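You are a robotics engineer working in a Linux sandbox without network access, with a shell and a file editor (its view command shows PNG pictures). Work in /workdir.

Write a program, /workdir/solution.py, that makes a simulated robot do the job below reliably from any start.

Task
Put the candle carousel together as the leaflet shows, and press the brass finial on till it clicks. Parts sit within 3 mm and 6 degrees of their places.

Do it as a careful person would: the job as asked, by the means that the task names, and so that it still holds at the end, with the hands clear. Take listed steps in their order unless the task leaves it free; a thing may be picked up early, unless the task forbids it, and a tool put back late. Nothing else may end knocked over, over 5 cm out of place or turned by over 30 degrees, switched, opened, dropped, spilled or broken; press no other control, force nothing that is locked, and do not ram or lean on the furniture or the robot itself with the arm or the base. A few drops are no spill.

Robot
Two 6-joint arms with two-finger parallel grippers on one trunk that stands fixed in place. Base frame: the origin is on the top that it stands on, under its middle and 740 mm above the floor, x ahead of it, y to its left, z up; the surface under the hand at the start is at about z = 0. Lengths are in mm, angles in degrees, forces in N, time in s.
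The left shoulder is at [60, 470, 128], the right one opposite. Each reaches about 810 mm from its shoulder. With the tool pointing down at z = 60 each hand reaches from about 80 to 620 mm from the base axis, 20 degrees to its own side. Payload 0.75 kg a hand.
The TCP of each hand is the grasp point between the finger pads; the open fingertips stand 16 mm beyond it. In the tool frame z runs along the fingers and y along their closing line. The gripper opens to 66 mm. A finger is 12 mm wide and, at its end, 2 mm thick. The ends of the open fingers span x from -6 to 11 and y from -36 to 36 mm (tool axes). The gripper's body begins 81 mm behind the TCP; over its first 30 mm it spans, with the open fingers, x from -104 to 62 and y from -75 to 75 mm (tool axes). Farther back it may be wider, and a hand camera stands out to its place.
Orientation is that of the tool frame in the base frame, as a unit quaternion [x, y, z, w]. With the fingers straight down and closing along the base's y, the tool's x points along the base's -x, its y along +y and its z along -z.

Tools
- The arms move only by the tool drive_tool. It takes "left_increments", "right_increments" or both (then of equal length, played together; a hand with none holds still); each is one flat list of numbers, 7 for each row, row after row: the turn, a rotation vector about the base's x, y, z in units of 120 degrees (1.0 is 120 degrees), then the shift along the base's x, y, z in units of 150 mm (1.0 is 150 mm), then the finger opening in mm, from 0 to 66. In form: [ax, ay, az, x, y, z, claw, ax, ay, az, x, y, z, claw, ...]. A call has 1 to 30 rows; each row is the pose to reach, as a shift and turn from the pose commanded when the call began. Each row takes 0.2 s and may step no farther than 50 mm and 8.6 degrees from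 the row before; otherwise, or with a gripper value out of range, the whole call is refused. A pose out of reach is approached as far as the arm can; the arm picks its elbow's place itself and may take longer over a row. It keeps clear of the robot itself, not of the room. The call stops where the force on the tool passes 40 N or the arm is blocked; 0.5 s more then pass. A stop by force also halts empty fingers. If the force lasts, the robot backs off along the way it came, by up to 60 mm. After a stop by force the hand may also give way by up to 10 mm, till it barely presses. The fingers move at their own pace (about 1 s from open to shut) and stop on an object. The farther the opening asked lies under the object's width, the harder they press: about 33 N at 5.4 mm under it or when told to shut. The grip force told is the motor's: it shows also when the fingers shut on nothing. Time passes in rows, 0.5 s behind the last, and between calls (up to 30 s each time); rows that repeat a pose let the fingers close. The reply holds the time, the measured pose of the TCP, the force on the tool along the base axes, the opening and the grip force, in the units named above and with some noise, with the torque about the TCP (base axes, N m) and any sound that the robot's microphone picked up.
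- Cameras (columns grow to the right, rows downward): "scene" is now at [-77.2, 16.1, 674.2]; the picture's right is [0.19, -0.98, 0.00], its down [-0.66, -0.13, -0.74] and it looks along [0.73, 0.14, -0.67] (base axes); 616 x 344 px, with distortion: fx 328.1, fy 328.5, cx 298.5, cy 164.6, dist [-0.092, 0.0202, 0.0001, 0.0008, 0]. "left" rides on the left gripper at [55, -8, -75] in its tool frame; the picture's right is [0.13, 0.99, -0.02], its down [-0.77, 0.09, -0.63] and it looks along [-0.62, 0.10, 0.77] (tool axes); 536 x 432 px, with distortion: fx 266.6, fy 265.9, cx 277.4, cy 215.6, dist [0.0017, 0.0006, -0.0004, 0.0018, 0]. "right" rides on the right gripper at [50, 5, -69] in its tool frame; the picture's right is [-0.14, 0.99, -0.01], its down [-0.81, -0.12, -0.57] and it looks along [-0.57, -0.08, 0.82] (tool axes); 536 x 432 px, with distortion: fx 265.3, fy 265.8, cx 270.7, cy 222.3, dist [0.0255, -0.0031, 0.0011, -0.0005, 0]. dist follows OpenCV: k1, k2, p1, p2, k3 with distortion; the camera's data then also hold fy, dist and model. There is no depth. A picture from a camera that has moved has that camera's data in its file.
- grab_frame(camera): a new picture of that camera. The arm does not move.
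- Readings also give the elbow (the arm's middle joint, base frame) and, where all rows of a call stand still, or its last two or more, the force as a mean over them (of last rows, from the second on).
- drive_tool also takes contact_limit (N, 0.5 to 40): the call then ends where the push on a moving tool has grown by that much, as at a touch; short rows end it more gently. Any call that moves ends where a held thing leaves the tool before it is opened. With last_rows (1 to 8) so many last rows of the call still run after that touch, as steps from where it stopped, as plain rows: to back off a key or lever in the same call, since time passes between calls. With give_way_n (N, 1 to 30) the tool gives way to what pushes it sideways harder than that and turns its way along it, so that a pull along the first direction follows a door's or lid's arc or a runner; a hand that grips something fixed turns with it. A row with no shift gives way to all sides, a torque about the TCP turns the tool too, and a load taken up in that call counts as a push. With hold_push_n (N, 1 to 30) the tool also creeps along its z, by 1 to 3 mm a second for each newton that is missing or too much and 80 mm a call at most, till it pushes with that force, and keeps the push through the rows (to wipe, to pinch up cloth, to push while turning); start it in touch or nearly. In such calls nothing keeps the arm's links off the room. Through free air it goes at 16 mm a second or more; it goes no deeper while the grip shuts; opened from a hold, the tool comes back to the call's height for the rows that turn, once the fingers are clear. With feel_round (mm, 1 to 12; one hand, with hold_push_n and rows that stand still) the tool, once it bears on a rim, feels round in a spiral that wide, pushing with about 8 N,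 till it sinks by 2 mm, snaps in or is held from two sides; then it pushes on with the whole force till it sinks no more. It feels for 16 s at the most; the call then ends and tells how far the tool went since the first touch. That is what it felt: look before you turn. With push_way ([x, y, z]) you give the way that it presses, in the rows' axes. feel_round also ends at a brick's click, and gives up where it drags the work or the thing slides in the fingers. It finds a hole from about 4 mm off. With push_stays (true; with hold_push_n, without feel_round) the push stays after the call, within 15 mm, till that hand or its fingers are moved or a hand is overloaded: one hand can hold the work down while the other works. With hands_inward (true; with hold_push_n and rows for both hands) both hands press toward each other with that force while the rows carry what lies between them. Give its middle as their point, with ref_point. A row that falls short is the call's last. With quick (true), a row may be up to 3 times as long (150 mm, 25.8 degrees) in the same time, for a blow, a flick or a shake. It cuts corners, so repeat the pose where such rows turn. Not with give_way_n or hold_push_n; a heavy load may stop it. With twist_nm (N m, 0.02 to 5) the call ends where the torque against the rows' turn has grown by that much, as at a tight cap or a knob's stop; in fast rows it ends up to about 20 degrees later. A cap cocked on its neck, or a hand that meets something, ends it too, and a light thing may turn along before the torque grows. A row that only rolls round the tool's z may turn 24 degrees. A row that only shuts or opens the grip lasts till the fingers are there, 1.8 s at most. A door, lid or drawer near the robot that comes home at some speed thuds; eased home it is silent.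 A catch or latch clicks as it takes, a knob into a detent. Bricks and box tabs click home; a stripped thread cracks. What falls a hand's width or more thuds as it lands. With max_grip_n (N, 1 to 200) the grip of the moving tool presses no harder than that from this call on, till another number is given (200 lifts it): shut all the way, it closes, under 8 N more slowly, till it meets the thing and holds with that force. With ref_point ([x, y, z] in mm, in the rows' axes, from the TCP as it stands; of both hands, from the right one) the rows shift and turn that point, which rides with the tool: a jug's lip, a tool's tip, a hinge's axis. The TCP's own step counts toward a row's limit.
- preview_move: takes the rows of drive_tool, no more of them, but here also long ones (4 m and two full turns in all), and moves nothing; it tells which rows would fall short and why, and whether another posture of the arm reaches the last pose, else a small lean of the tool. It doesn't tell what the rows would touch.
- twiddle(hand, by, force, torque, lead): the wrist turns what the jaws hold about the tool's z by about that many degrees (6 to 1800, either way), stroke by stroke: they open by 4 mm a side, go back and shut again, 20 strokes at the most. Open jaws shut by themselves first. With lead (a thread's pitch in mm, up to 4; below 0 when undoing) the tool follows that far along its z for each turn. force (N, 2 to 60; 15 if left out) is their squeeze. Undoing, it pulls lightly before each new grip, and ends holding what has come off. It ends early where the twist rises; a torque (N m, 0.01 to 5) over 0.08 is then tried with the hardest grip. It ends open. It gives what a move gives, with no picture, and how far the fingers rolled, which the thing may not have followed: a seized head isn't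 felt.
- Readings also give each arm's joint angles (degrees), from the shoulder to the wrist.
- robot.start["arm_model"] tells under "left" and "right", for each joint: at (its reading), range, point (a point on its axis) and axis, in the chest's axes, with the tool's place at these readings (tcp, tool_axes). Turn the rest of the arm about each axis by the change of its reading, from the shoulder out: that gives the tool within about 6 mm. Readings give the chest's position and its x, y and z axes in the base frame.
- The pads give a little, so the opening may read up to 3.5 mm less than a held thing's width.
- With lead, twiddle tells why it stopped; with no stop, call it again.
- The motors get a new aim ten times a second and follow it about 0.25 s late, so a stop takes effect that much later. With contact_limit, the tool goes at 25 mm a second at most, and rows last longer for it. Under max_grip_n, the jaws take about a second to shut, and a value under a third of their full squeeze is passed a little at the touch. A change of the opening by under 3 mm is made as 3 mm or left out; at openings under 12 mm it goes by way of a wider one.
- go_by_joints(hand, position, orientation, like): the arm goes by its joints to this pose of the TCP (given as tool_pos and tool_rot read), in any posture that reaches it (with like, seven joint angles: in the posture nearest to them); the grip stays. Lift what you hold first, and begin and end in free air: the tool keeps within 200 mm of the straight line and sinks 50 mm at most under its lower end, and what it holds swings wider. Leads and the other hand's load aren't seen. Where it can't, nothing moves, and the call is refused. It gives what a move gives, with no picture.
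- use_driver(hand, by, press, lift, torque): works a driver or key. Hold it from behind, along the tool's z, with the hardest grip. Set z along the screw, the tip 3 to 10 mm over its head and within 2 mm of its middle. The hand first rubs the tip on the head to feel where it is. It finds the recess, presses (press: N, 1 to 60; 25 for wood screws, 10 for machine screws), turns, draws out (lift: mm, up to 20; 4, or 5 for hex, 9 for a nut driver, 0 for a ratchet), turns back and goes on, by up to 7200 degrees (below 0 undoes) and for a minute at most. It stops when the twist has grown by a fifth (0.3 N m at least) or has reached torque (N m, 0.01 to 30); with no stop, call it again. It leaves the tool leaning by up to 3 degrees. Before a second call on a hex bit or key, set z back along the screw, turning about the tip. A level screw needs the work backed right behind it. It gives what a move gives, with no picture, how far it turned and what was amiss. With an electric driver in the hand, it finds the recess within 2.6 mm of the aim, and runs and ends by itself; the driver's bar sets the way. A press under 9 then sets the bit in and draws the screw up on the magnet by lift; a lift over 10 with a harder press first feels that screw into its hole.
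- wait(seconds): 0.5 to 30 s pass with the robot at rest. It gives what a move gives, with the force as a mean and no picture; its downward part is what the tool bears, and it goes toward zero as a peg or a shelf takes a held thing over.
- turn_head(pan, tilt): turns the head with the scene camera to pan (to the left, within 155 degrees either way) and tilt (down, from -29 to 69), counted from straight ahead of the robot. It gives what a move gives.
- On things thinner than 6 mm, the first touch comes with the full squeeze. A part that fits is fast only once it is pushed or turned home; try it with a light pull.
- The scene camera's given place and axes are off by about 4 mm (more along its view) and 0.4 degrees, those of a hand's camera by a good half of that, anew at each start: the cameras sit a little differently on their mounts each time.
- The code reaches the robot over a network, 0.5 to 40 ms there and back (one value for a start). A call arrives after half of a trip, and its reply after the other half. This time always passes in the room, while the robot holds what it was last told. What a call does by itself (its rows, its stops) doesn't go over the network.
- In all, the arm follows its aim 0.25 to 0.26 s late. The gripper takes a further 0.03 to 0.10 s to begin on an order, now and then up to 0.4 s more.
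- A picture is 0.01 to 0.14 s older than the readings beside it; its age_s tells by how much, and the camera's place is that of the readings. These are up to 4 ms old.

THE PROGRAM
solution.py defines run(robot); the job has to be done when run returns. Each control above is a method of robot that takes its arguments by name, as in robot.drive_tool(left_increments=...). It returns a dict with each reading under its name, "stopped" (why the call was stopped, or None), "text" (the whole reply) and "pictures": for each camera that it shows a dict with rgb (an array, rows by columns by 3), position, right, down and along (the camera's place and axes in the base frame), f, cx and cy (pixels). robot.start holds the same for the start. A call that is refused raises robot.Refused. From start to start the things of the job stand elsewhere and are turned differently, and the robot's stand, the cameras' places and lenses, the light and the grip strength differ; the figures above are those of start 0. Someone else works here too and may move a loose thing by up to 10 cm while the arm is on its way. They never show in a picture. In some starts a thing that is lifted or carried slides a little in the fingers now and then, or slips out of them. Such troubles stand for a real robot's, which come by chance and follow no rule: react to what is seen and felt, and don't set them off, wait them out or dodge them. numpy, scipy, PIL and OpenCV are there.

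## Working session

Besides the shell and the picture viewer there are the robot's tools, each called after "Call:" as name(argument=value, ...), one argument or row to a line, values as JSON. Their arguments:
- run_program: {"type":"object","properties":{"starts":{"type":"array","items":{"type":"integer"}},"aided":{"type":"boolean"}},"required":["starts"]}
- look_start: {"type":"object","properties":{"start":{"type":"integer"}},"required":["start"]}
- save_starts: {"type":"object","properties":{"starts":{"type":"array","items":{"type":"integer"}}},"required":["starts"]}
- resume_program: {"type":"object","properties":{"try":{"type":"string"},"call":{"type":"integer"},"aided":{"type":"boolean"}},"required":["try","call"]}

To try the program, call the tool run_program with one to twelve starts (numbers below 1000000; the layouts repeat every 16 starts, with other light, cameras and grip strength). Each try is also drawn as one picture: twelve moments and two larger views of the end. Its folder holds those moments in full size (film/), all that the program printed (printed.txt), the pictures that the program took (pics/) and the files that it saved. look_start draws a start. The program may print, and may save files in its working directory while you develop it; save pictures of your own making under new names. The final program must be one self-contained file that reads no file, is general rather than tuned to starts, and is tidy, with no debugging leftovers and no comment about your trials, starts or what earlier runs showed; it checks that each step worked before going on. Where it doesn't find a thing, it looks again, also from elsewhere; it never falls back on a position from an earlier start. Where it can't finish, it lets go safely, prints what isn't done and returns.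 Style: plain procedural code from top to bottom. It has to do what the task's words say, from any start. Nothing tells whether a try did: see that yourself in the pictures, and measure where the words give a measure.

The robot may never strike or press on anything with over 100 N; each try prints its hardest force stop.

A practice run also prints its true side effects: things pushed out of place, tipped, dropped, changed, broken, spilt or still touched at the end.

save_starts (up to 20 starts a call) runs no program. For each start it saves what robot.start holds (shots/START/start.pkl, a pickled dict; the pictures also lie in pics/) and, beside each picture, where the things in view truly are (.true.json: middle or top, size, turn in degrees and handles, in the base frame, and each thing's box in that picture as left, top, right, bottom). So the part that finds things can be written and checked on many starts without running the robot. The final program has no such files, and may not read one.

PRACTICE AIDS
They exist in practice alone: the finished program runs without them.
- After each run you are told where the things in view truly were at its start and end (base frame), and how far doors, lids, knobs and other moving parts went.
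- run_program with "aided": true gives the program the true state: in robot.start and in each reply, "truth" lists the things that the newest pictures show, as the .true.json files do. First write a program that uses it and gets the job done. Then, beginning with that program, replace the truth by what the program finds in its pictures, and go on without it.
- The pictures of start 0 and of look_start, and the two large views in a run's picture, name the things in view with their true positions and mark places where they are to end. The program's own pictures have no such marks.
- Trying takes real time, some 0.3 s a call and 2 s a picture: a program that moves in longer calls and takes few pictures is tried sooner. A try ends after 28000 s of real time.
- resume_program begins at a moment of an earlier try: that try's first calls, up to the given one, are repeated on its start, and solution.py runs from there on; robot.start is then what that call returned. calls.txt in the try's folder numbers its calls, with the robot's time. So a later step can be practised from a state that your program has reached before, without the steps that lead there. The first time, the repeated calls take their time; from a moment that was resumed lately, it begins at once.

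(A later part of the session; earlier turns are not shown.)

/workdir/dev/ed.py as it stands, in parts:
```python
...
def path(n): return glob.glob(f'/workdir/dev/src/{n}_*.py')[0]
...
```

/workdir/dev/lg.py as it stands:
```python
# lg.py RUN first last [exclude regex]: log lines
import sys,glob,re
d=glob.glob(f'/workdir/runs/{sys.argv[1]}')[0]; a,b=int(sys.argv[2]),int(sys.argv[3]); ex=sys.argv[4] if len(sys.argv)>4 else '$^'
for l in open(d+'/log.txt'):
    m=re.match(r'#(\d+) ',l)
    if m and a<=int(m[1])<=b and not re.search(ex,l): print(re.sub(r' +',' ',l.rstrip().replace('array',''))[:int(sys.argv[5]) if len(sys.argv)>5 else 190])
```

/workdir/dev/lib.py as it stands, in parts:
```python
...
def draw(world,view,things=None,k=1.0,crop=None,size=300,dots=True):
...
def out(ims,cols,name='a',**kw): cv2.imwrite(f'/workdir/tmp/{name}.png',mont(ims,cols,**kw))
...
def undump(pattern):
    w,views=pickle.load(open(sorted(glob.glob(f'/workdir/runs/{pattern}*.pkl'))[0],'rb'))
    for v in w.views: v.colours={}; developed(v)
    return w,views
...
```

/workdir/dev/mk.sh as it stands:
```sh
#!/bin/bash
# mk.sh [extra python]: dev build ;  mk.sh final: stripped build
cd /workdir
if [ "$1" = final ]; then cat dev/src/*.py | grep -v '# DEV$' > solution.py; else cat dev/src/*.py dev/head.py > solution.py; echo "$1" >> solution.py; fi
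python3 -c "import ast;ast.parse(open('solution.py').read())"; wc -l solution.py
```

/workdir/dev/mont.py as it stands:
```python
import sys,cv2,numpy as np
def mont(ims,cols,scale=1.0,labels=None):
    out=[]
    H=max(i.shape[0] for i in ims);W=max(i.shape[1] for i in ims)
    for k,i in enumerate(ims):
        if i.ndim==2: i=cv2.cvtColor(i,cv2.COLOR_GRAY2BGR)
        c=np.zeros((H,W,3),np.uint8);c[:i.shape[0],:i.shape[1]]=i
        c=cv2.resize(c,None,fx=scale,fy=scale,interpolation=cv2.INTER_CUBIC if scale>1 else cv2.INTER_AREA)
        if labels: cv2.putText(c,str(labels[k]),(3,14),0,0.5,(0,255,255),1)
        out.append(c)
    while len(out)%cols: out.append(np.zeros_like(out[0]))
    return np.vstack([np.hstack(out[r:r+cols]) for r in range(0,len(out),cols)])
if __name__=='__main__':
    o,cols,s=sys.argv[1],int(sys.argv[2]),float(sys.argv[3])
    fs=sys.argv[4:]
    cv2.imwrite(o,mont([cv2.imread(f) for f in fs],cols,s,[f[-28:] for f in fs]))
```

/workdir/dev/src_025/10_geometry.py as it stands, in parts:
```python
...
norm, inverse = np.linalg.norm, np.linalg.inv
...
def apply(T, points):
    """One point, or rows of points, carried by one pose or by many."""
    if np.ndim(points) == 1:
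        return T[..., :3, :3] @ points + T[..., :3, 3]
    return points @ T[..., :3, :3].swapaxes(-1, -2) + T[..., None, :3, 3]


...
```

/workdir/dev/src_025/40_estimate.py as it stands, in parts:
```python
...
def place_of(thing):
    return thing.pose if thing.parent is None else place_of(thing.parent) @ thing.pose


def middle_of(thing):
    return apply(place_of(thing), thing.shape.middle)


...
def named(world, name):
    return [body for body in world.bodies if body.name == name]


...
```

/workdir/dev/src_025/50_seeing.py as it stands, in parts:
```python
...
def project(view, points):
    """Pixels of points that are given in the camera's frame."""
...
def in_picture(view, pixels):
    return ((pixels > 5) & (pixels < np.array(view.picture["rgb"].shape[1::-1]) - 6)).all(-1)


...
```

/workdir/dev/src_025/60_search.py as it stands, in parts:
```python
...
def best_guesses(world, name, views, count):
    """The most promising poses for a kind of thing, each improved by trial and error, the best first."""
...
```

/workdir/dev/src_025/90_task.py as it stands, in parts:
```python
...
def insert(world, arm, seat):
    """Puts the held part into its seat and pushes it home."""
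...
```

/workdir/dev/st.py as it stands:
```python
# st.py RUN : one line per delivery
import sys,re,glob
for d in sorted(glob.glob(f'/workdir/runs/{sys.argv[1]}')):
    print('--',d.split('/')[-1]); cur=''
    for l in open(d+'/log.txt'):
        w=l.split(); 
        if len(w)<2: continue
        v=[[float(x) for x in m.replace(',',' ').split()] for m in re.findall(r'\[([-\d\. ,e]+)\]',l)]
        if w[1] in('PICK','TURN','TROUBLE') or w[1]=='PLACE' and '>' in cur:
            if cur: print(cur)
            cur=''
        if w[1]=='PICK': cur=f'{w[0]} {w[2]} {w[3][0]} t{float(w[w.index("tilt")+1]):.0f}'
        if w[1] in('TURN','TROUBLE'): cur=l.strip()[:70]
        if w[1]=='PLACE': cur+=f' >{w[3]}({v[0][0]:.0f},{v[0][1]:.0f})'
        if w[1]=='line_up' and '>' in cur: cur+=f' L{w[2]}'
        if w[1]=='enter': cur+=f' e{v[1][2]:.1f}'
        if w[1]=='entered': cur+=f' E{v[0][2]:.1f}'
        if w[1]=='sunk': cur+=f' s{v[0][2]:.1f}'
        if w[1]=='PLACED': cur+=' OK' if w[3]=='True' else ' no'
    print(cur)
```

Call:
run_program(
  starts=[136,137,138,139,140,141,142,143],
  aided=true,
)

```text
start 136: the program ran to its end; ended at 2428 s after 1538 calls; force stops 0; side effects: none; picture: runs/025_start136/film.png
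truly, at the start (base frame, mm): carousel base middle [463.0, -82.0, 13.0], turned 76.0 degrees; turned pillar middle [328.0, -432.0, 61.0], turned 83.0 degrees; little candle middle [388.0, -439.0, 33.0], turned 83.0 degrees; turned pillar middle [335.0, -377.0, 61.0], turned 83.0 degrees; little candle middle [395.0, -384.0, 33.0], turned 83.0 degrees; turned pillar middle [341.0, -321.0, 61.0], turned 83.0 degrees; little candle middle [401.0, -328.0, 33.0], turned 83.0 degrees; turned pillar middle [348.0, -266.0, 61.0], turned 83.0 degrees; little candle middle [408.0, -273.0, 33.0], turned 83.0 degrees; spindle turntable middle [506.0, -433.0, 70.0], turned 83.0 degrees; top cross middle [520.0, -312.0, 13.0], turned 83.0 degrees; little fir tree middle [488.0, 394.0, 25.0], turned 163.0 degrees; toadstool middle [409.0, 385.0, 17.0], turned -129.0 degrees; carousel vane middle [445.0, 123.0, 19.0], turned 177.0 degrees; carousel vane middle [449.0, 181.0, 19.0], turned 177.0 degrees; carousel vane middle [452.0, 238.0, 19.0], turned 177.0 degrees
truly, at the end (base frame, mm): carousel base middle [411.0, -23.0, 13.0], turned -32.0 degrees; turned pillar middle [472.0, -9.0, 64.0], turned -156.0 degrees; turned pillar middle [425.0, -83.0, 64.0], turned -133.0 degrees; turned pillar middle [398.0, 38.0, 64.0], turned 115.0 degrees; little candle middle [344.0, 20.0, 50.0], turned 162.0 degrees; turned pillar middle [351.0, -37.0, 64.0], turned -118.0 degrees; little candle middle [369.0, -91.0, 50.0], turned 106.0 degrees; spindle turntable middle [411.0, -23.0, 87.0], turned -76.0 degrees; top cross middle [412.0, -23.0, 116.0], turned 148.0 degrees; little fir tree middle [418.0, -51.0, 51.0], turned 83.0 degrees; toadstool middle [405.0, 5.0, 43.0], turned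 5.0 degrees; vane hub middle [411.0, -23.0, 140.0], turned 119.0 degrees; carousel vane middle [441.0, -77.0, 145.0], turned -61.0 degrees; carousel vane middle [473.0, -24.0, 148.0], turned -1.0 degrees; carousel vane middle [380.0, -76.0, 146.0], turned -121.0 degrees; carousel vane middle [643.0, 63.0, 2.0], turned 15.0 degrees
drops cross toadstool spindle
DROP spindle [ 582. -281.  144.]
Looking again, as the spindle slipped out of the fingers.
DROP toadstool [366. -10. 118.]
Looking again, as the toadstool slipped out of the fingers.
Looking again, as the toadstool is not where it was put.
DROP cross [274. -90. 252.]
Looking again, as the cross slipped out of the fingers.
Looking again, as the vane is not where it was.
Looking again, as the vane is not where it was put.
Looking again, as no grip reaches the vane.
Looking again, as no grip reaches the vane.
Looking again, as no grip reaches the vane.
Looking again, as no grip reaches the vane.
Looking again, as no grip reaches the vane.
Looking again, as no grip reaches the vane.
Looking again, as no grip reaches the vane.
Not fitted: vane, vane, finial.

start 137: the program ran to its end; ended at 1556 s after 1104 calls; force stops 3, the hardest at 68 N; side effects: none; picture: runs/025_start137/film.png
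truly, at the start (base frame, mm): carousel base middle [391.0, 91.0, 15.0], turned 93.0 degrees; turned pillar middle [375.0, -296.0, 65.0], turned 91.0 degrees; little candle middle [438.0, -294.0, 36.0], turned 91.0 degrees; turned pillar middle [374.0, -237.0, 65.0], turned 91.0 degrees; little candle middle [437.0, -236.0, 36.0], turned 91.0 degrees; turned pillar middle [372.0, -178.0, 65.0], turned 91.0 degrees; little candle middle [436.0, -177.0, 36.0], turned 91.0 degrees; turned pillar middle [371.0, -120.0, 65.0], turned 91.0 degrees; little candle middle [435.0, -118.0, 36.0], turned 89.0 degrees; spindle turntable middle [560.0, -270.0, 75.0], turned 91.0 degrees; top cross middle [557.0, -143.0, 15.0], turned 91.0 degrees; little fir tree middle [506.0, 532.0, 27.0], turned 176.0 degrees; toadstool middle [550.0, 539.0, 19.0], turned -165.0 degrees; vane hub middle [277.0, 522.0, 1.0], turned -21.0 degrees; carousel vane middle [373.0, 260.0, 21.0], turned -177.0 degrees; carousel vane middle [370.0, 320.0, 21.0], turned -177.0 degrees
truly, at the end (base frame, mm): carousel base middle [386.0, 46.0, 15.0], turned 146.0 degrees; turned pillar middle [450.0, 58.0, 68.0], turned 64.0 degrees; little candle middle [456.0, -2.0, 54.0], turned -135.0 degrees; turned pillar middle [323.0, 34.0, 68.0], turned -81.0 degrees; little candle middle [434.0, 115.0, 53.0], turned -82.0 degrees; turned pillar middle [398.0, -18.0, 68.0], turned -111.0 degrees; little candle middle [339.0, -24.0, 53.0], turned 104.0 degrees; turned pillar middle [374.0, 109.0, 68.0], turned -24.0 degrees; little candle middle [317.0, 93.0, 53.0], turned 81.0 degrees; spindle turntable middle [386.0, 46.0, 93.0], turned 96.0 degrees; top cross middle [292.0, -366.0, -3.0], turned 44.0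 degrees; little fir tree middle [389.0, 15.0, 55.0], turned -82.0 degrees; toadstool middle [383.0, 76.0, 46.0], turned 68.0 degrees; vane hub middle [277.0, 522.0, 1.0], turned -21.0 degrees; carousel vane middle [373.0, 260.0, 21.0], turned -177.0 degrees; carousel vane middle [370.0, 320.0, 21.0], turned -177.0 degrees
drops candle pillar hub
Looking again, as the other hand finds no place to watch from.
DROP pillar [395. -52. 137.]
Looking again, as no grip reaches the pillar.
DROP candle [ 430. -135.  115.]
Looking again, as the candle slipped out of the fingers.
Looking again, as the other hand finds no place to watch from.
Looking again, as the cross is not seen in the hand.
Looking again, as the cross is not where it was put.
Looking again, as a move stopped short: stopped in row 1 (right hand): the force on the tool passed its limit at 59 N (the readings are from after the stop); the commanded pose is now the measured one.
Looking again, as the cross is not where it was put.
Looking again, as the cross is not where it was put.
Looking again, as a move stopped short: stopped in row 1 (right hand): the force on the tool passed its limit at 68 N (the readings are from after the stop); the commanded pose is now the measured one.
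Looking again, as a move stopped short: stopped in row 3 (right hand): the force on the tool passed its limit at 40 N (the readings are from after the stop); the commanded pose is now the measured one.
Looking again, as the cross is not where it was put.
Looking again, as the cross is not where it was put.
Not fitted: cross, hub, vane, vane, vane, vane, vane, vane, finial.

start 138: the program ran to its end; ended at 2311 s after 1655 calls; force stops 1, the hardest at 40 N; side effects: none; picture: runs/025_start138/film.png
truly, at the start (base frame, mm): carousel base middle [528.0, -101.0, 17.0], turned 82.0 degrees; turned pillar middle [423.0, -437.0, 66.0], turned 88.0 degrees; little candle middle [484.0, -439.0, 38.0], turned 88.0 degrees; turned pillar middle [425.0, -380.0, 66.0], turned 88.0 degrees; little candle middle [486.0, -382.0, 38.0], turned 88.0 degrees; turned pillar middle [427.0, -323.0, 66.0], turned 88.0 degrees; little candle middle [488.0, -325.0, 38.0], turned 88.0 degrees; turned pillar middle [429.0, -266.0, 66.0], turned 42.0 degrees; little candle middle [490.0, -269.0, 38.0], turned 29.0 degrees; spindle turntable middle [603.0, -422.0, 76.0], turned 88.0 degrees; top cross middle [607.0, -299.0, 17.0], turned 88.0 degrees; little fir tree middle [609.0, 373.0, 30.0], turned -115.0 degrees; toadstool middle [488.0, 380.0, 21.0], turned -123.0 degrees; vane hub middle [681.0, 397.0, 4.0], turned 172.0 degrees; carousel vane middle [520.0, 74.0, 8.0], turned 11.0 degrees; carousel vane middle [471.0, 179.0, 23.0], turned 179.0 degrees
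truly, at the end (base frame, mm): carousel base middle [455.0, -62.0, 17.0], turned -18.0 degrees; turned pillar middle [399.0, -91.0, 69.0], turned 21.0 degrees; little candle middle [480.0, 15.0, 55.0], turned 50.0 degrees; turned pillar middle [484.0, -118.0, 69.0], turned -152.0 degrees; little candle middle [431.0, -140.0, 55.0], turned -120.0 degrees; turned pillar middle [426.0, -7.0, 69.0], turned -82.0 degrees; little candle middle [533.0, -87.0, 55.0], turned 70.0 degrees; turned pillar middle [511.0, -34.0, 69.0], turned 126.0 degrees; little candle middle [378.0, -38.0, 55.0], turned 123.0 degrees; spindle turntable middle [455.0, -62.0, 93.0], turned 112.0 degrees; top cross middle [455.0, -62.0, 122.0], turned 72.0 degrees; little fir tree middle [466.0, -89.0, 56.0], turned -21.0 degrees; toadstool middle [444.0, -35.0, 48.0], turned 112.0 degrees; vane hub middle [455.0, -62.0, 147.0], turned -175.0 degrees; carousel vane middle [420.0, -11.0, 155.0], turned 125.0 degrees; carousel vane middle [428.0, -119.0, 155.0], turned -115.0 degrees
drops pillar pillar toadstool
DROP toadstool [308.  56. 159.]
Looking again, as the toadstool slipped out of the fingers.
DROP pillar [ 478. -391.  204.]
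Looking again, as the pillar slipped out of the fingers.
DROP pillar [ 428. -266.  109.]
Looking again, as the pillar slipped out of the fingers.
Looking again, as the pillar is not where it was put.
Looking again, as the pillar is not seen in the hand.
Looking again, as the pillar is not seen in the hand.
Looking again, as a move stopped short: stopped (left hand): the force on the tool passed its limit at 40 N (the readings are from after the stop); the commanded pose is now the measured one.
Looking again, as the vane is not where it was put.
Looking again, as the finial is not where it was put.
The carousel is complete and the finial has clicked.

start 139: the program ran to its end; ended at 722 s after 404 calls; force stops 0; side effects: none; picture: runs/025_start139/film.png
truly, at the start (base frame, mm): carousel base middle [448.0, 32.0, 12.0], turned 85.0 degrees; turned pillar middle [374.0, -327.0, 62.0], turned 90.0 degrees; little candle middle [437.0, -328.0, 33.0], turned 90.0 degrees; turned pillar middle [374.0, -269.0, 62.0], turned 90.0 degrees; little candle middle [438.0, -269.0, 33.0], turned 90.0 degrees; turned pillar middle [375.0, -210.0, 62.0], turned 90.0 degrees; little candle middle [438.0, -210.0, 33.0], turned 90.0 degrees; turned pillar middle [375.0, -151.0, 62.0], turned 106.0 degrees; little candle middle [414.0, -141.0, 33.0], turned -73.0 degrees; spindle turntable middle [560.0, -307.0, 73.0], turned 90.0 degrees; top cross middle [561.0, -180.0, 12.0], turned 90.0 degrees; little fir tree middle [440.0, 389.0, 32.0], turned -162.0 degrees; toadstool middle [613.0, 504.0, 16.0], turned -111.0 degrees; vane hub middle [479.0, 497.0, -2.0], turned 94.0 degrees; carousel vane middle [478.0, 205.0, 18.0], turned -168.0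 degrees; carousel vane middle [481.0, 262.0, 18.0], turned -169.0 degrees
truly, at the end (base frame, mm): carousel base middle [448.0, 32.0, 12.0], turned 85.0 degrees; turned pillar middle [374.0, -327.0, 62.0], turned 90.0 degrees; little candle middle [437.0, -328.0, 33.0], turned 90.0 degrees; turned pillar middle [374.0, -269.0, 62.0], turned 90.0 degrees; little candle middle [438.0, -269.0, 33.0], turned 90.0 degrees; turned pillar middle [375.0, -210.0, 62.0], turned 90.0 degrees; little candle middle [438.0, -210.0, 33.0], turned 90.0 degrees; turned pillar middle [375.0, -151.0, 62.0], turned 106.0 degrees; little candle middle [414.0, -141.0, 33.0], turned -73.0 degrees; spindle turntable middle [0.0, -170.0, 16.0], turned 50.0 degrees; top cross middle [561.0, -180.0, 12.0], turned 90.0 degrees; little fir tree middle [440.0, 389.0, 32.0], turned -162.0 degrees; toadstool middle [613.0, 504.0, 16.0], turned -111.0 degrees; vane hub middle [479.0, 497.0, -2.0], turned 94.0 degrees; carousel vane middle [478.0, 205.0, 18.0], turned -168.0 degrees; carousel vane middle [481.0, 262.0, 18.0], turned -169.0 degrees
drops spindle vane candle
DROP spindle [ 562. -301.   54.]
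Looking again, as the spindle is not seen in the hand.
Looking again, as the spindle is not seen in the hand.
Looking again, as the spindle slipped out of the fingers.
Looking again, as the spindle was not found.
Looking again, as the spindle was not found.
Looking again, as the spindle was not found.
Looking again, as the spindle was not found.
Looking again, as the spindle was not found.
Looking again, as the spindle was not found.
Not fitted: spindle, tree, toadstool, pillar, pillar, pillar, pillar, candle, candle, candle, candle, cross, hub, vane, vane, vane, vane, vane, vane, finial.

start 140: the program ran to its end; ended at 3237 s after 2096 calls; force stops 5, the hardest at 56 N; side effects: carousel candle1 was dropped, not set down; picture: runs/025_start140/film.png
truly, at the start (base frame, mm): carousel base middle [437.0, 17.0, 14.0], turned 99.0 degrees; turned pillar middle [422.0, -344.0, 64.0], turned 91.0 degrees; little candle middle [485.0, -343.0, 35.0], turned 91.0 degrees; turned pillar middle [421.0, -286.0, 64.0], turned 91.0 degrees; little candle middle [484.0, -285.0, 35.0], turned 91.0 degrees; turned pillar middle [420.0, -228.0, 64.0], turned 91.0 degrees; little candle middle [483.0, -227.0, 35.0], turned 91.0 degrees; turned pillar middle [420.0, -169.0, 64.0], turned -151.0 degrees; little candle middle [483.0, -168.0, 35.0], turned 108.0 degrees; spindle turntable middle [606.0, -320.0, 74.0], turned 91.0 degrees; top cross middle [604.0, -194.0, 14.0], turned 91.0 degrees; little fir tree middle [412.0, 490.0, 26.0], turned 42.0 degrees; toadstool middle [337.0, 463.0, 18.0], turned 147.0 degrees; vane hub middle [501.0, 507.0, 0.0], turned -8.0 degrees; carousel vane middle [643.0, 157.0, 0.0], turned 1.0 degrees;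 carousel vane middle [436.0, 277.0, 20.0], turned -117.0 degrees
truly, at the end (base frame, mm): carousel base middle [431.0, 1.0, 14.0], turned 149.0 degrees; turned pillar middle [494.0, 16.0, 67.0], turned 64.0 degrees; little candle middle [475.0, 72.0, 52.0], turned 48.0 degrees; turned pillar middle [368.0, -14.0, 67.0], turned 80.0 degrees; little candle middle [344.0, -471.0, -1.0], turned 85.0 degrees; turned pillar middle [416.0, 63.0, 67.0], turned -130.0 degrees; little candle middle [502.0, -42.0, 52.0], turned -145.0 degrees; turned pillar middle [446.0, -62.0, 67.0], turned 38.0 degrees; little candle middle [387.0, -70.0, 52.0], turned -2.0 degrees; spindle turntable middle [431.0, 1.0, 91.0], turned 93.0 degrees; top cross middle [605.0, -194.0, 14.0], turned 91.0 degrees; little fir tree middle [430.0, 30.0, 54.0], turned -140.0 degrees; toadstool middle [433.0, -30.0, 45.0], turned 90.0 degrees; vane hub middle [501.0, 507.0, 0.0], turned -8.0 degrees; carousel vane middle [643.0, 157.0, 0.0], turned 1.0 degrees; carousel vane middle [436.0, 277.0, 20.0], turned -117.0 degrees
drops candle candle vane
DROP candle [ 409. -103.  121.]
Looking again, as the candle slipped out of the fingers.
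DROP candle [ 408. -112.  293.]
Looking again, as the candle slipped out of the fingers.
Looking again, as a move stopped short: stopped in row 1 (right hand): the force on the tool passed its limit at 47 N (the readings are from after the stop); the commanded pose is now the measured one.
Looking again, as the candle is not where it was.
Looking again, as the fingers missed the candle.
Looking again, as a move stopped short: stopped in row 3 (right hand): the force on the tool passed its limit at 43 N (the readings are from after the stop); the commanded pose is now the measured one.
Looking again, as a move stopped short: stopped in row 1 (right hand): the force on the tool passed its limit at 48 N (the readings are from after the stop); the commanded pose is now the measured one.
Looking again, as a move stopped short: stopped in row 1 (right hand): the force on the tool passed its limit at 48 N (the readings are from after the stop); the commanded pose is now the measured one.
Looking again, as the candle is not where it was.
Looking again, as a move stopped short: stopped in row 1 (right hand): the force on the tool passed its limit at 56 N (the readings are from after the stop); the commanded pose is now the measured one.
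Looking again, as the candle is not where it was.
Not fitted: candle, cross, hub, vane, vane, vane, vane, vane, vane, finial.

start 141: the program ran to its end; ended at 1652 s after 1221 calls; force stops 0; side effects: none; picture: runs/025_start141/film.png
truly, at the start (base frame, mm): carousel base middle [467.0, -42.0, 16.0], turned 99.0 degrees; turned pillar middle [434.0, -395.0, 64.0], turned 89.0 degrees; little candle middle [496.0, -396.0, 36.0], turned 89.0 degrees; turned pillar middle [435.0, -338.0, 64.0], turned 89.0 degrees; little candle middle [496.0, -339.0, 36.0], turned 89.0 degrees; turned pillar middle [435.0, -282.0, 64.0], turned 89.0 degrees; little candle middle [497.0, -282.0, 36.0], turned 89.0 degrees; turned pillar middle [456.0, -212.0, 63.0], turned 127.0 degrees; spindle turntable middle [614.0, -376.0, 74.0], turned 89.0 degrees; top cross middle [616.0, -253.0, 16.0], turned 89.0 degrees; little fir tree middle [650.0, 412.0, 28.0], turned 77.0 degrees; toadstool middle [601.0, 455.0, 20.0], turned -70.0 degrees; vane hub middle [510.0, 448.0, 2.0], turned 25.0 degrees; carousel vane middle [456.0, 159.0, 22.0], turned -15.0 degrees; carousel vane middle [453.0, 218.0, 22.0], turned -177.0 degrees; carousel vane middle [450.0, 277.0, 22.0], turned -177.0 degrees
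truly, at the end (base frame, mm): carousel base middle [442.0, -16.0, 16.0], turned -15.0 degrees; turned pillar middle [387.0, -48.0, 67.0], turned 25.0 degrees; little candle middle [421.0, -95.0, 53.0], turned -3.0 degrees; turned pillar middle [410.0, 38.0, 67.0], turned -77.0 degrees; little candle middle [462.0, 62.0, 53.0], turned 106.0 degrees; turned pillar middle [473.0, -71.0, 67.0], turned -29.0 degrees; little candle middle [363.0, 5.0, 53.0], turned 51.0 degrees; turned pillar middle [497.0, 16.0, 67.0], turned 164.0 degrees; little candle middle [521.0, -37.0, 53.0], turned 105.0 degrees; spindle turntable middle [442.0, -16.0, 91.0], turned -75.0 degrees; top cross middle [442.0, -16.0, 121.0], turned 165.0 degrees; little fir tree middle [450.0, -45.0, 54.0], turned 171.0 degrees; toadstool middle [434.0, 12.0, 46.0], turned -172.0 degrees; vane hub middle [442.0, -16.0, 145.0], turned 59.0 degrees; carousel vane middle [411.0, 38.0, 153.0], turned 119.0 degrees; carousel vane middle [504.0, -17.0, 153.0], turned -1.0 degrees
drops cross vane candle
Looking again, as the pillar is not where it was.
DROP candle [ 414. -134.   87.]
Looking again, as the candle slipped out of the fingers.
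DROP cross [ 625. -241.   78.]
Looking again, as the cross slipped out of the fingers.
DROP vane [665. 106.  64.]
Looking again, as the vane slipped out of the fingers.
The carousel is complete and the finial has clicked.

start 142: the program ran to its end; ended at 791 s after 467 calls; force stops 0; side effects: carousel fir on the floor; picture: runs/025_start142/film.png
truly, at the start (base frame, mm): carousel base middle [429.0, 7.0, 16.0], turned 95.0 degrees; turned pillar middle [422.0, -358.0, 66.0], turned 94.0 degrees; little candle middle [485.0, -354.0, 37.0], turned 94.0 degrees; turned pillar middle [418.0, -300.0, 66.0], turned 94.0 degrees; little candle middle [481.0, -296.0, 37.0], turned 94.0 degrees; turned pillar middle [414.0, -241.0, 66.0], turned 94.0 degrees; little candle middle [477.0, -237.0, 37.0], turned 94.0 degrees; turned pillar middle [410.0, -183.0, 66.0], turned -15.0 degrees; little candle middle [451.0, -183.0, 37.0], turned -152.0 degrees; spindle turntable middle [605.0, -325.0, 76.0], turned 94.0 degrees; top cross middle [597.0, -198.0, 16.0], turned 94.0 degrees; little fir tree middle [563.0, 472.0, 28.0], turned 18.0 degrees; toadstool middle [392.0, 372.0, 18.0], turned -75.0 degrees; vane hub middle [319.0, 457.0, 2.0], turned -171.0 degrees; carousel vane middle [428.0, 192.0, 22.0], turned -172.0 degrees; carousel vane middle [420.0, 252.0, 22.0], turned -172.0 degrees
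truly, at the end (base frame, mm): carousel base middle [429.0, 7.0, 16.0], turned 95.0 degrees; turned pillar middle [422.0, -358.0, 66.0], turned 94.0 degrees; little candle middle [485.0, -354.0, 37.0], turned 94.0 degrees; turned pillar middle [418.0, -300.0, 66.0], turned 94.0 degrees; little candle middle [481.0, -296.0, 37.0], turned 94.0 degrees; turned pillar middle [414.0, -241.0, 66.0], turned 94.0 degrees; little candle middle [477.0, -237.0, 37.0], turned 94.0 degrees; turned pillar middle [410.0, -183.0, 66.0], turned -15.0 degrees; little candle middle [451.0, -183.0, 37.0], turned -152.0 degrees; spindle turntable middle [429.0, 7.0, 94.0], turned 39.0 degrees; top cross middle [597.0, -198.0, 16.0], turned 94.0 degrees; toadstool middle [392.0, 372.0, 18.0], turned -75.0 degrees; vane hub middle [319.0, 457.0, 2.0], turned -171.0 degrees; carousel vane middle [428.0, 192.0, 22.0], turned -172.0 degrees; carousel vane middle [420.0, 252.0, 22.0], turned -172.0 degrees; carousel vane middle [411.0, 312.0, 22.0], turned -172.0 degrees
drops tree hub vane
DROP tree [675. 385. 344.]
Looking again, as the tree slipped out of the fingers.
Looking again, as the tree was not found.
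Looking again, as the tree was not found.
Looking again, as the tree was not found.
Looking again, as the tree was not found.
Looking again, as the tree was not found.
Looking again, as the tree was not found.
Looking again, as the tree was not found.
Looking again, as the tree was not found.
Not fitted: tree, toadstool, pillar, pillar, pillar, pillar, candle, candle, candle, candle, cross, hub, vane, vane, vane, vane, vane, vane, finial.

start 143: the program ran to its end; ended at 1718 s after 1291 calls; force stops 0; side effects: none; picture: runs/025_start143/film.png
truly, at the start (base frame, mm): carousel base middle [462.0, -2.0, 16.0], turned 106.0 degrees; turned pillar middle [346.0, -344.0, 64.0], turned 86.0 degrees; little candle middle [406.0, -349.0, 36.0], turned 86.0 degrees; turned pillar middle [350.0, -289.0, 64.0], turned 86.0 degrees; little candle middle [410.0, -293.0, 36.0], turned 86.0 degrees; turned pillar middle [354.0, -234.0, 64.0], turned 86.0 degrees; little candle middle [414.0, -238.0, 36.0], turned 86.0 degrees; turned pillar middle [358.0, -178.0, 64.0], turned -28.0 degrees; little candle middle [400.0, -185.0, 36.0], turned -45.0 degrees; spindle turntable middle [523.0, -337.0, 73.0], turned 86.0 degrees; top cross middle [532.0, -217.0, 16.0], turned 86.0 degrees; little fir tree middle [440.0, 455.0, 28.0], turned 107.0 degrees; toadstool middle [383.0, 467.0, 20.0], turned 73.0 degrees; vane hub middle [511.0, 470.0, 3.0], turned -85.0 degrees; carousel vane middle [453.0, 205.0, 22.0], turned -179.0 degrees; carousel vane middle [452.0, 262.0, 22.0], turned -179.0 degrees
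truly, at the end (base frame, mm): carousel base middle [413.0, 1.0, 16.0], turned -145.0 degrees; turned pillar middle [424.0, 61.0, 66.0], turned 126.0 degrees; little candle middle [479.0, 47.0, 53.0], turned 119.0 degrees; turned pillar middle [403.0, -60.0, 66.0], turned 76.0 degrees; little candle middle [348.0, -45.0, 53.0], turned 12.0 degrees; turned pillar middle [474.0, -9.0, 66.0], turned 90.0 degrees; little candle middle [368.0, 68.0, 53.0], turned 128.0 degrees; turned pillar middle [353.0, 11.0, 66.0], turned 18.0 degrees; little candle middle [459.0, -64.0, 52.0], turned 9.0 degrees; spindle turntable middle [413.0, 1.0, 90.0], turned -29.0 degrees; top cross middle [414.0, 1.0, 119.0], turned 125.0 degrees; little fir tree middle [388.0, 15.0, 54.0], turned -120.0 degrees; toadstool middle [438.0, -13.0, 46.0], turned -82.0 degrees; vane hub middle [413.0, 1.0, 143.0], turned -117.0 degrees; carousel vane middle [352.0, -2.0, 151.0], turned -177.0 degrees; carousel vane middle [379.0, 52.0, 151.0], turned 123.0 degrees
drops vane vane hub
DROP hub [539. 465.  56.]
Looking again, as the hub slipped out of the fingers.
DROP vane [449. 202.  91.]
Looking again, as the vane slipped out of the fingers.
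DROP vane [418. 142. 154.]
Looking again, as the vane slipped out of the fingers.
The carousel is complete and the finial has clicked.
```

```bash
cd /workdir && bash dev/mk.sh "" && python3 dev/st.py '025_start136' | tail -22 | cut -c1-150; python3 dev/st.py '025_start137' | grep -v "OK$" | cut -c1-130 | head -16
```

```text
2259 solution.py
#987 vane l t12 >hub(405,-10) L8 e-0.5 e-0.5 L9 e-2.8 e-8.8 E-9.0 s-0.2 OK
#1044 TURN hub 67.38 [0. 0.] 4.77 [('right', array([ 61.,  35.,  53., 
#1059 vane l t18 >hub(405,-10) L1 e-4.5 E-5.1 s-0.3 OK
#1092 TURN hub 69.47 [ 0. -0.] 4.77 [('right', array([ 62.,  35.,  53.
#1106 vane l t18 >hub(406,-10) L13 e-2.2 e-5.0 E-5.2 s0.2 OK
#1154 TURN hub 73.78 [0. 0.] 4.75 [('right', array([ 62.,  35.,  53., 
#1170 vane l t24
#1173 TROUBLE the vane is not where it was
#1186 vane l t27
#1191 vane l t158 >table(263,259)
#1213 TROUBLE the vane is not where it was put
#1255 TROUBLE no grip reaches the vane
#1297 TROUBLE no grip reaches the vane
#1338 vane l t39
#1343 TROUBLE no grip reaches the vane
#1386 vane l t43
#1393 TROUBLE no grip reaches the vane
#1439 TROUBLE no grip reaches the vane
#1482 vane l t25
#1485 TROUBLE no grip reaches the vane
#1529 vane l t31
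#1534 TROUBLE no grip reaches the vane
-- 025_start137
#180 pillar l t42 >base(342,138)
#196 TROUBLE the other hand finds no place to watch from
#327 TURN base -70.00 [ -5. -50.] 10.59 [('left', array([-37.,  13., 1
#353 TROUBLE no grip reaches the pillar
#417 candle r t12 >base(315,7)
#436 TROUBLE the candle slipped out of the fingers
#543 TURN base 70.00 [-5.  0.] 12.58 [('left', array([-36.,  51.,  49.
#620 TURN base 56.00 [ 0. -4.] 14.25 [('left', array([-40.,  19., 105.
#644 candle l t48 >base(315,96)
#728 cross r t24 >base(385,49)
#745 TROUBLE the cross is not seen in the hand >table(293,-352)
#763 TROUBLE the cross is not where it was put
#775 cross r t2
#794 TROUBLE a move stopped short: stopped in row 1 (right hand): the 
#811 cross r t3 >table(310,-371) no
```

View /workdir/runs/025_start136/film.png

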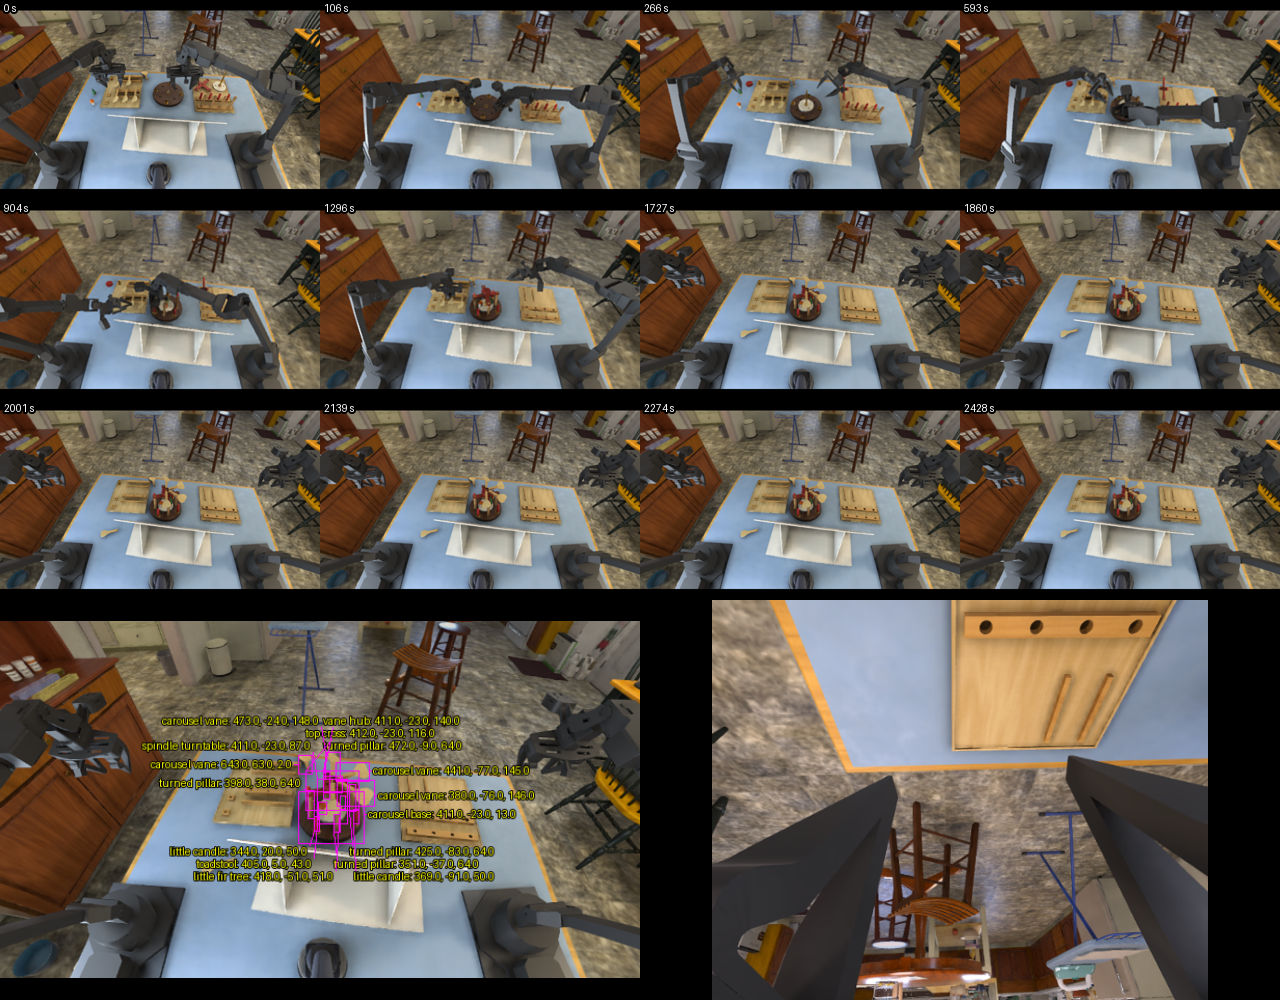

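```bash
cd /workdir && python3 dev/lg.py 025_start136 1168 1400 'swing|still|spin|settle|track (base|pil|spi|tree|toad|can|hub|vane tray)|track vane True 0.[6-9]. (2..|3..|4..)|===|twin' 150 | head -64; grep "find vane " runs/025_start136/log.txt | head -8;  ls runs/025_start136/*.pkl | tail -22 | xargs -n1 basename | tr '\n' ' '
```

```text
#1169 track vane True 0.68 186 [ 0.71 -0.87 0.77 0.29 -1.05 -3.21]
#1169 track vane True 0.61 176 [ 0.29 -0.11 0.26 1. -0.25 -0.59]
#1169 led [ 0.21 0.21 0.07 0.17 0.9 -11.01]
#1170 glide right [-32. -38. 49.] err [-0.51 -0.22 0.32] F [4.3, 5.1, 1.6]
#1170 PICK vane left [620. 228. 19.] 3.38 [-25. 37. 76. 8. 38. -10.] tilt 24.00 [13.03 0. 6.05] 36.61 8.57 32.00
#1173 track vane False 0.16 65 [ 0. 0. 0. -0. -0. 0.]
#1173 TROUBLE the vane is not where it was
#1186 find vane [559. 304. 9.] 0.77 0.78 226 1.08
#1186 PICK vane left [593. 269. 2.] 5.01 [-17. 35. 79. -8. 50. 40.] tilt 26.95 [26.5 -1.13 8.64] 22.61 5.39 32.00
#1189 track vane True 0.79 162 [ 0.04 0.24 -0.2 0.74 0.06 -0. ]
#1190 glide left [ 17. -7. -36.] err [ 2.2 -0.6 2.82] F [-8.4, 2.4, 0.3]
#1191 track vane True 0.76 177 [ 0.25 0.15 -0.26 0.23 -0.23 -0.05]
#1191 PICK vane left [589. 266. 12.] 8.10 [ -20. 49. 52. 1. 78. -150.] tilt 158.00 [8.73 1.15 3.29] 28.61 7.78 32.00
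#1192 glide left [-4. 3. 35.] err [ 0.26 -0.57 -0.78] F [0.7, -0.2, -4.2]
#1196 track vane True 0.73 199 [ 0.06 0.1 -0.34 -0.19 -0.06 0.1 ]
#1197 glide left [ 22. -7. -43.] err [ 1.08 -1.21 1.09] F [-10.2, 4.5, -0.4]
#1199 glide left [ 2. 0. -9.] err [ 1.27 -0.04 1.41] F [-9.1, 3.3, 0.0]
#1202 line_up 3 [-0.52 -0.02 0.97]
#1203 gap 9.90 10.61
#1204 glide left [ 0. 0. 22.] err [-0.89 -0.05 -0.26] F [-2.1, 0.4, -3.7]
#1205 glide left [-9. 3. 19.] err [ 0.26 -0. -0.36] F [12.4, -3.8, -0.7]
#1206 track vane True 0.68 156 [-0.39 1.01 1.98 -0.48 6.88 0.49]
#1206 PLACE vane table [263. 259. 48.] 101.61 [-16. 31. 112. -43. 97. -89.] 18.50 32.00
#1209 glide left [-12. -3. -39.] err [ 2.11 -3.72 3.31] F [3.6, -2.0, 8.5]
#1210 glide left [8. 3. 4.] err [ 0.81 -0.42 -0.27] F [-6.6, 1.5, 2.3]
#1212 glide left [68. 41. 28.] err [0.07 0.69 1.59] F [-7.7, 0.8, 0.9]
#1213 track vane False 0.08 179 [ 0. 0. 0. 0. -0. -0.]
#1213 TROUBLE the vane is not where it was put
#1255 TROUBLE no grip reaches the vane
#1266 track vane True 0.67 183 [ 0.11 -0.36 1. -0.01 -0.97 -0.57]
#1266 find vane [649. 61. 3.] -0.99 0.60 387 0.85
#1282 track vane True 0.77 520 [ 0.32 0.17 0.53 1.25 -0.18 0.13]
#1282 track vane True 0.73 527 [ 0.21 0.28 0.42 1.22 -0.38 0.11]
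#1297 TROUBLE no grip reaches the vane
#1308 find vane [649. 61. -1.] 0.94 0.64 416 0.92
#1338 track vane True 0.78 513 [ 0.31 0.23 0.6 1.01 -0.27 -0.14]
#1338 PICK vane left [602. 48. -6.] 17.62 [-45. 62. 37. 35. 53. -62.] tilt 38.85 [ 8.09 -0.74 8.94] 28.61 6.23 32.00
#1341 track vane True 0.64 160 [ 2.16 -0.74 -1.29 -0.35 -0.1 0.1 ]
#1342 glide left [ 47. -35. -112.] err [ 0.16 -0.31 0.44] F [-10.8, 10.9, 0.6]
#1343 track vane True 0.71 125 [-0.87 -0.58 -1.11 0.31 -0.46 0.12]
#1343 TROUBLE no grip reaches the vane
#1344 glide left [ 0. -0. 35.] err [ 0.9 0.59 -1.52] F [-1.7, 1.9, -3.9]
#1356 find vane [651. 62. 3.] 0.90 0.68 305 0.95
#1386 track vane True 0.74 508 [0.49 0.08 0.45 1.14 0.21 0.22]
#1386 track vane True 0.73 525 [ 0.38 -0.07 0.47 1.44 -0.26 0.34]
#1386 PICK vane left [602. 48. -6.] 23.76 [-44. 63. 38. 39. 49. -57.] tilt 42.79 [24.52 -0.68 8.74] 28.61 5.08 30.72
#1391 track vane True 0.78 161 [ 1.22 -0.55 -0.5 0.27 -0.11 0.06]
#1392 glide left [ 1. -1. -40.] err [ 0.75 0.32 -0.78] F [1.5, -1.5, 1.9]
#1393 track vane True 0.73 145 [ 0.38 -0.29 -0.22 -0.96 -0.37 0.02]
#1393 TROUBLE no grip reaches the vane
#1394 glide left [-0. 0. 42.] err [-0.45 -0.24 -1.9 ] F [-1.1, 1.0, -4.2]
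#55 find vane tray [521. 202.  -0.] 1.00 0.55 1355 1.25
#55 find vane [583. 172.  20.] 1.00 0.80 397 1.13
#55 find vane [452. 238.  19.] 1.00 0.79 404 1.13
#55 find vane [444. 122.  20.] 1.00 0.77 410 1.09
#55 find vane [575. 245.  19.] 1.00 0.75 479 1.06
#55 find vane [448. 180.  20.] 1.00 0.77 356 1.04
#55 find vane [649.  62.  -2.] 0.96 0.66 401 0.94
#1186 find vane [559. 304.   9.] 0.77 0.78 226 1.08
world_1297_trouble.pkl world_1308_survey.pkl world_1323_survey.pkl world_1338_survey.pkl world_1343_trouble.pkl world_1356_survey.pkl world_1371_survey.pkl world_1386_survey.pkl world_1393_trouble.pkl world_1406_survey.pkl world_1421_survey.pkl world_1439_survey.pkl world_1439_trouble.pkl world_1450_survey.pkl world_1465_survey.pkl world_1482_survey.pkl world_1485_trouble.pkl world_1497_survey.pkl world_1512_survey.pkl world_1529_survey.pkl world_1534_trouble.pkl world_1538_end.pkl 
```

```bash
cd /workdir && cat > tmp/t19.py <<'E'
import sys; sys.path.insert(0,'/workdir/dev')
from lib import *
w,views=undump('025_start136/world_1266_survey')
ims=[]
for P in([625,55,0],[235,290,0]):
    vs=[v for v in views if in_picture(v,project(v,apply(inverse(place_of(v)),np.array(P,float))))]
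    print(len(views),len(vs),[norm(place_of(v)[:3,3]-P).round() for v in vs])
    ims+=[draw(w,v,crop=(P,100),size=300,dots=False) for v in (vs*4)[:4]]
out(ims,4)
poses,scores=best_guesses(w,'vane',views,22)
for p,s in zip(poses[:22],scores): print(apply(p,w.shapes['vane'].middle).round(),round(s,2),end='; ')
print(); print([(b.known,b.setbacks,middle_of(b).round()) for b in named(w,'vane') if not b.seat])
E
python3 tmp/t19.py
```

```text
5 5 [np.float64(974.0), np.float64(326.0), np.float64(555.0), np.float64(389.0), np.float64(562.0)]
5 2 [np.float64(795.0), np.float64(670.0)]
[650.  62.  -1.] 0.31; [ 492. -278.   32.] 0.31; [ 517. -276.   18.] 0.28; [ 528. -278.   20.] 0.25; [ 476. -266.   10.] 0.23; [ 504. -455.   10.] 0.22; [ 503. -288.   28.] 0.22; [516. 168.  13.] 0.22; [ 490. -324.   22.] 0.22; [ 539. -326.    2.] 0.22; [ 485. -312.   14.] 0.21; [ 413. -392.   14.] 0.21; [ 492. -281.   20.] 0.21; [ 470. -464.   14.] 0.21; [ 472. -285.   24.] 0.21; [ 517. -304.   13.] 0.2; [613. 152.  20.] 0.2; [528. 170.   5.] 0.19; [ 364. -379.   27.] 0.19; [ 476. -345.    6.] 0.19; [539. 206.  20.] 0.17; [ 325. -270.   23.] 0.14; 
[(False, 3, array([ 560., -314.,   20.])), (False, 2, array([648.,  62.,   0.]))]
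```

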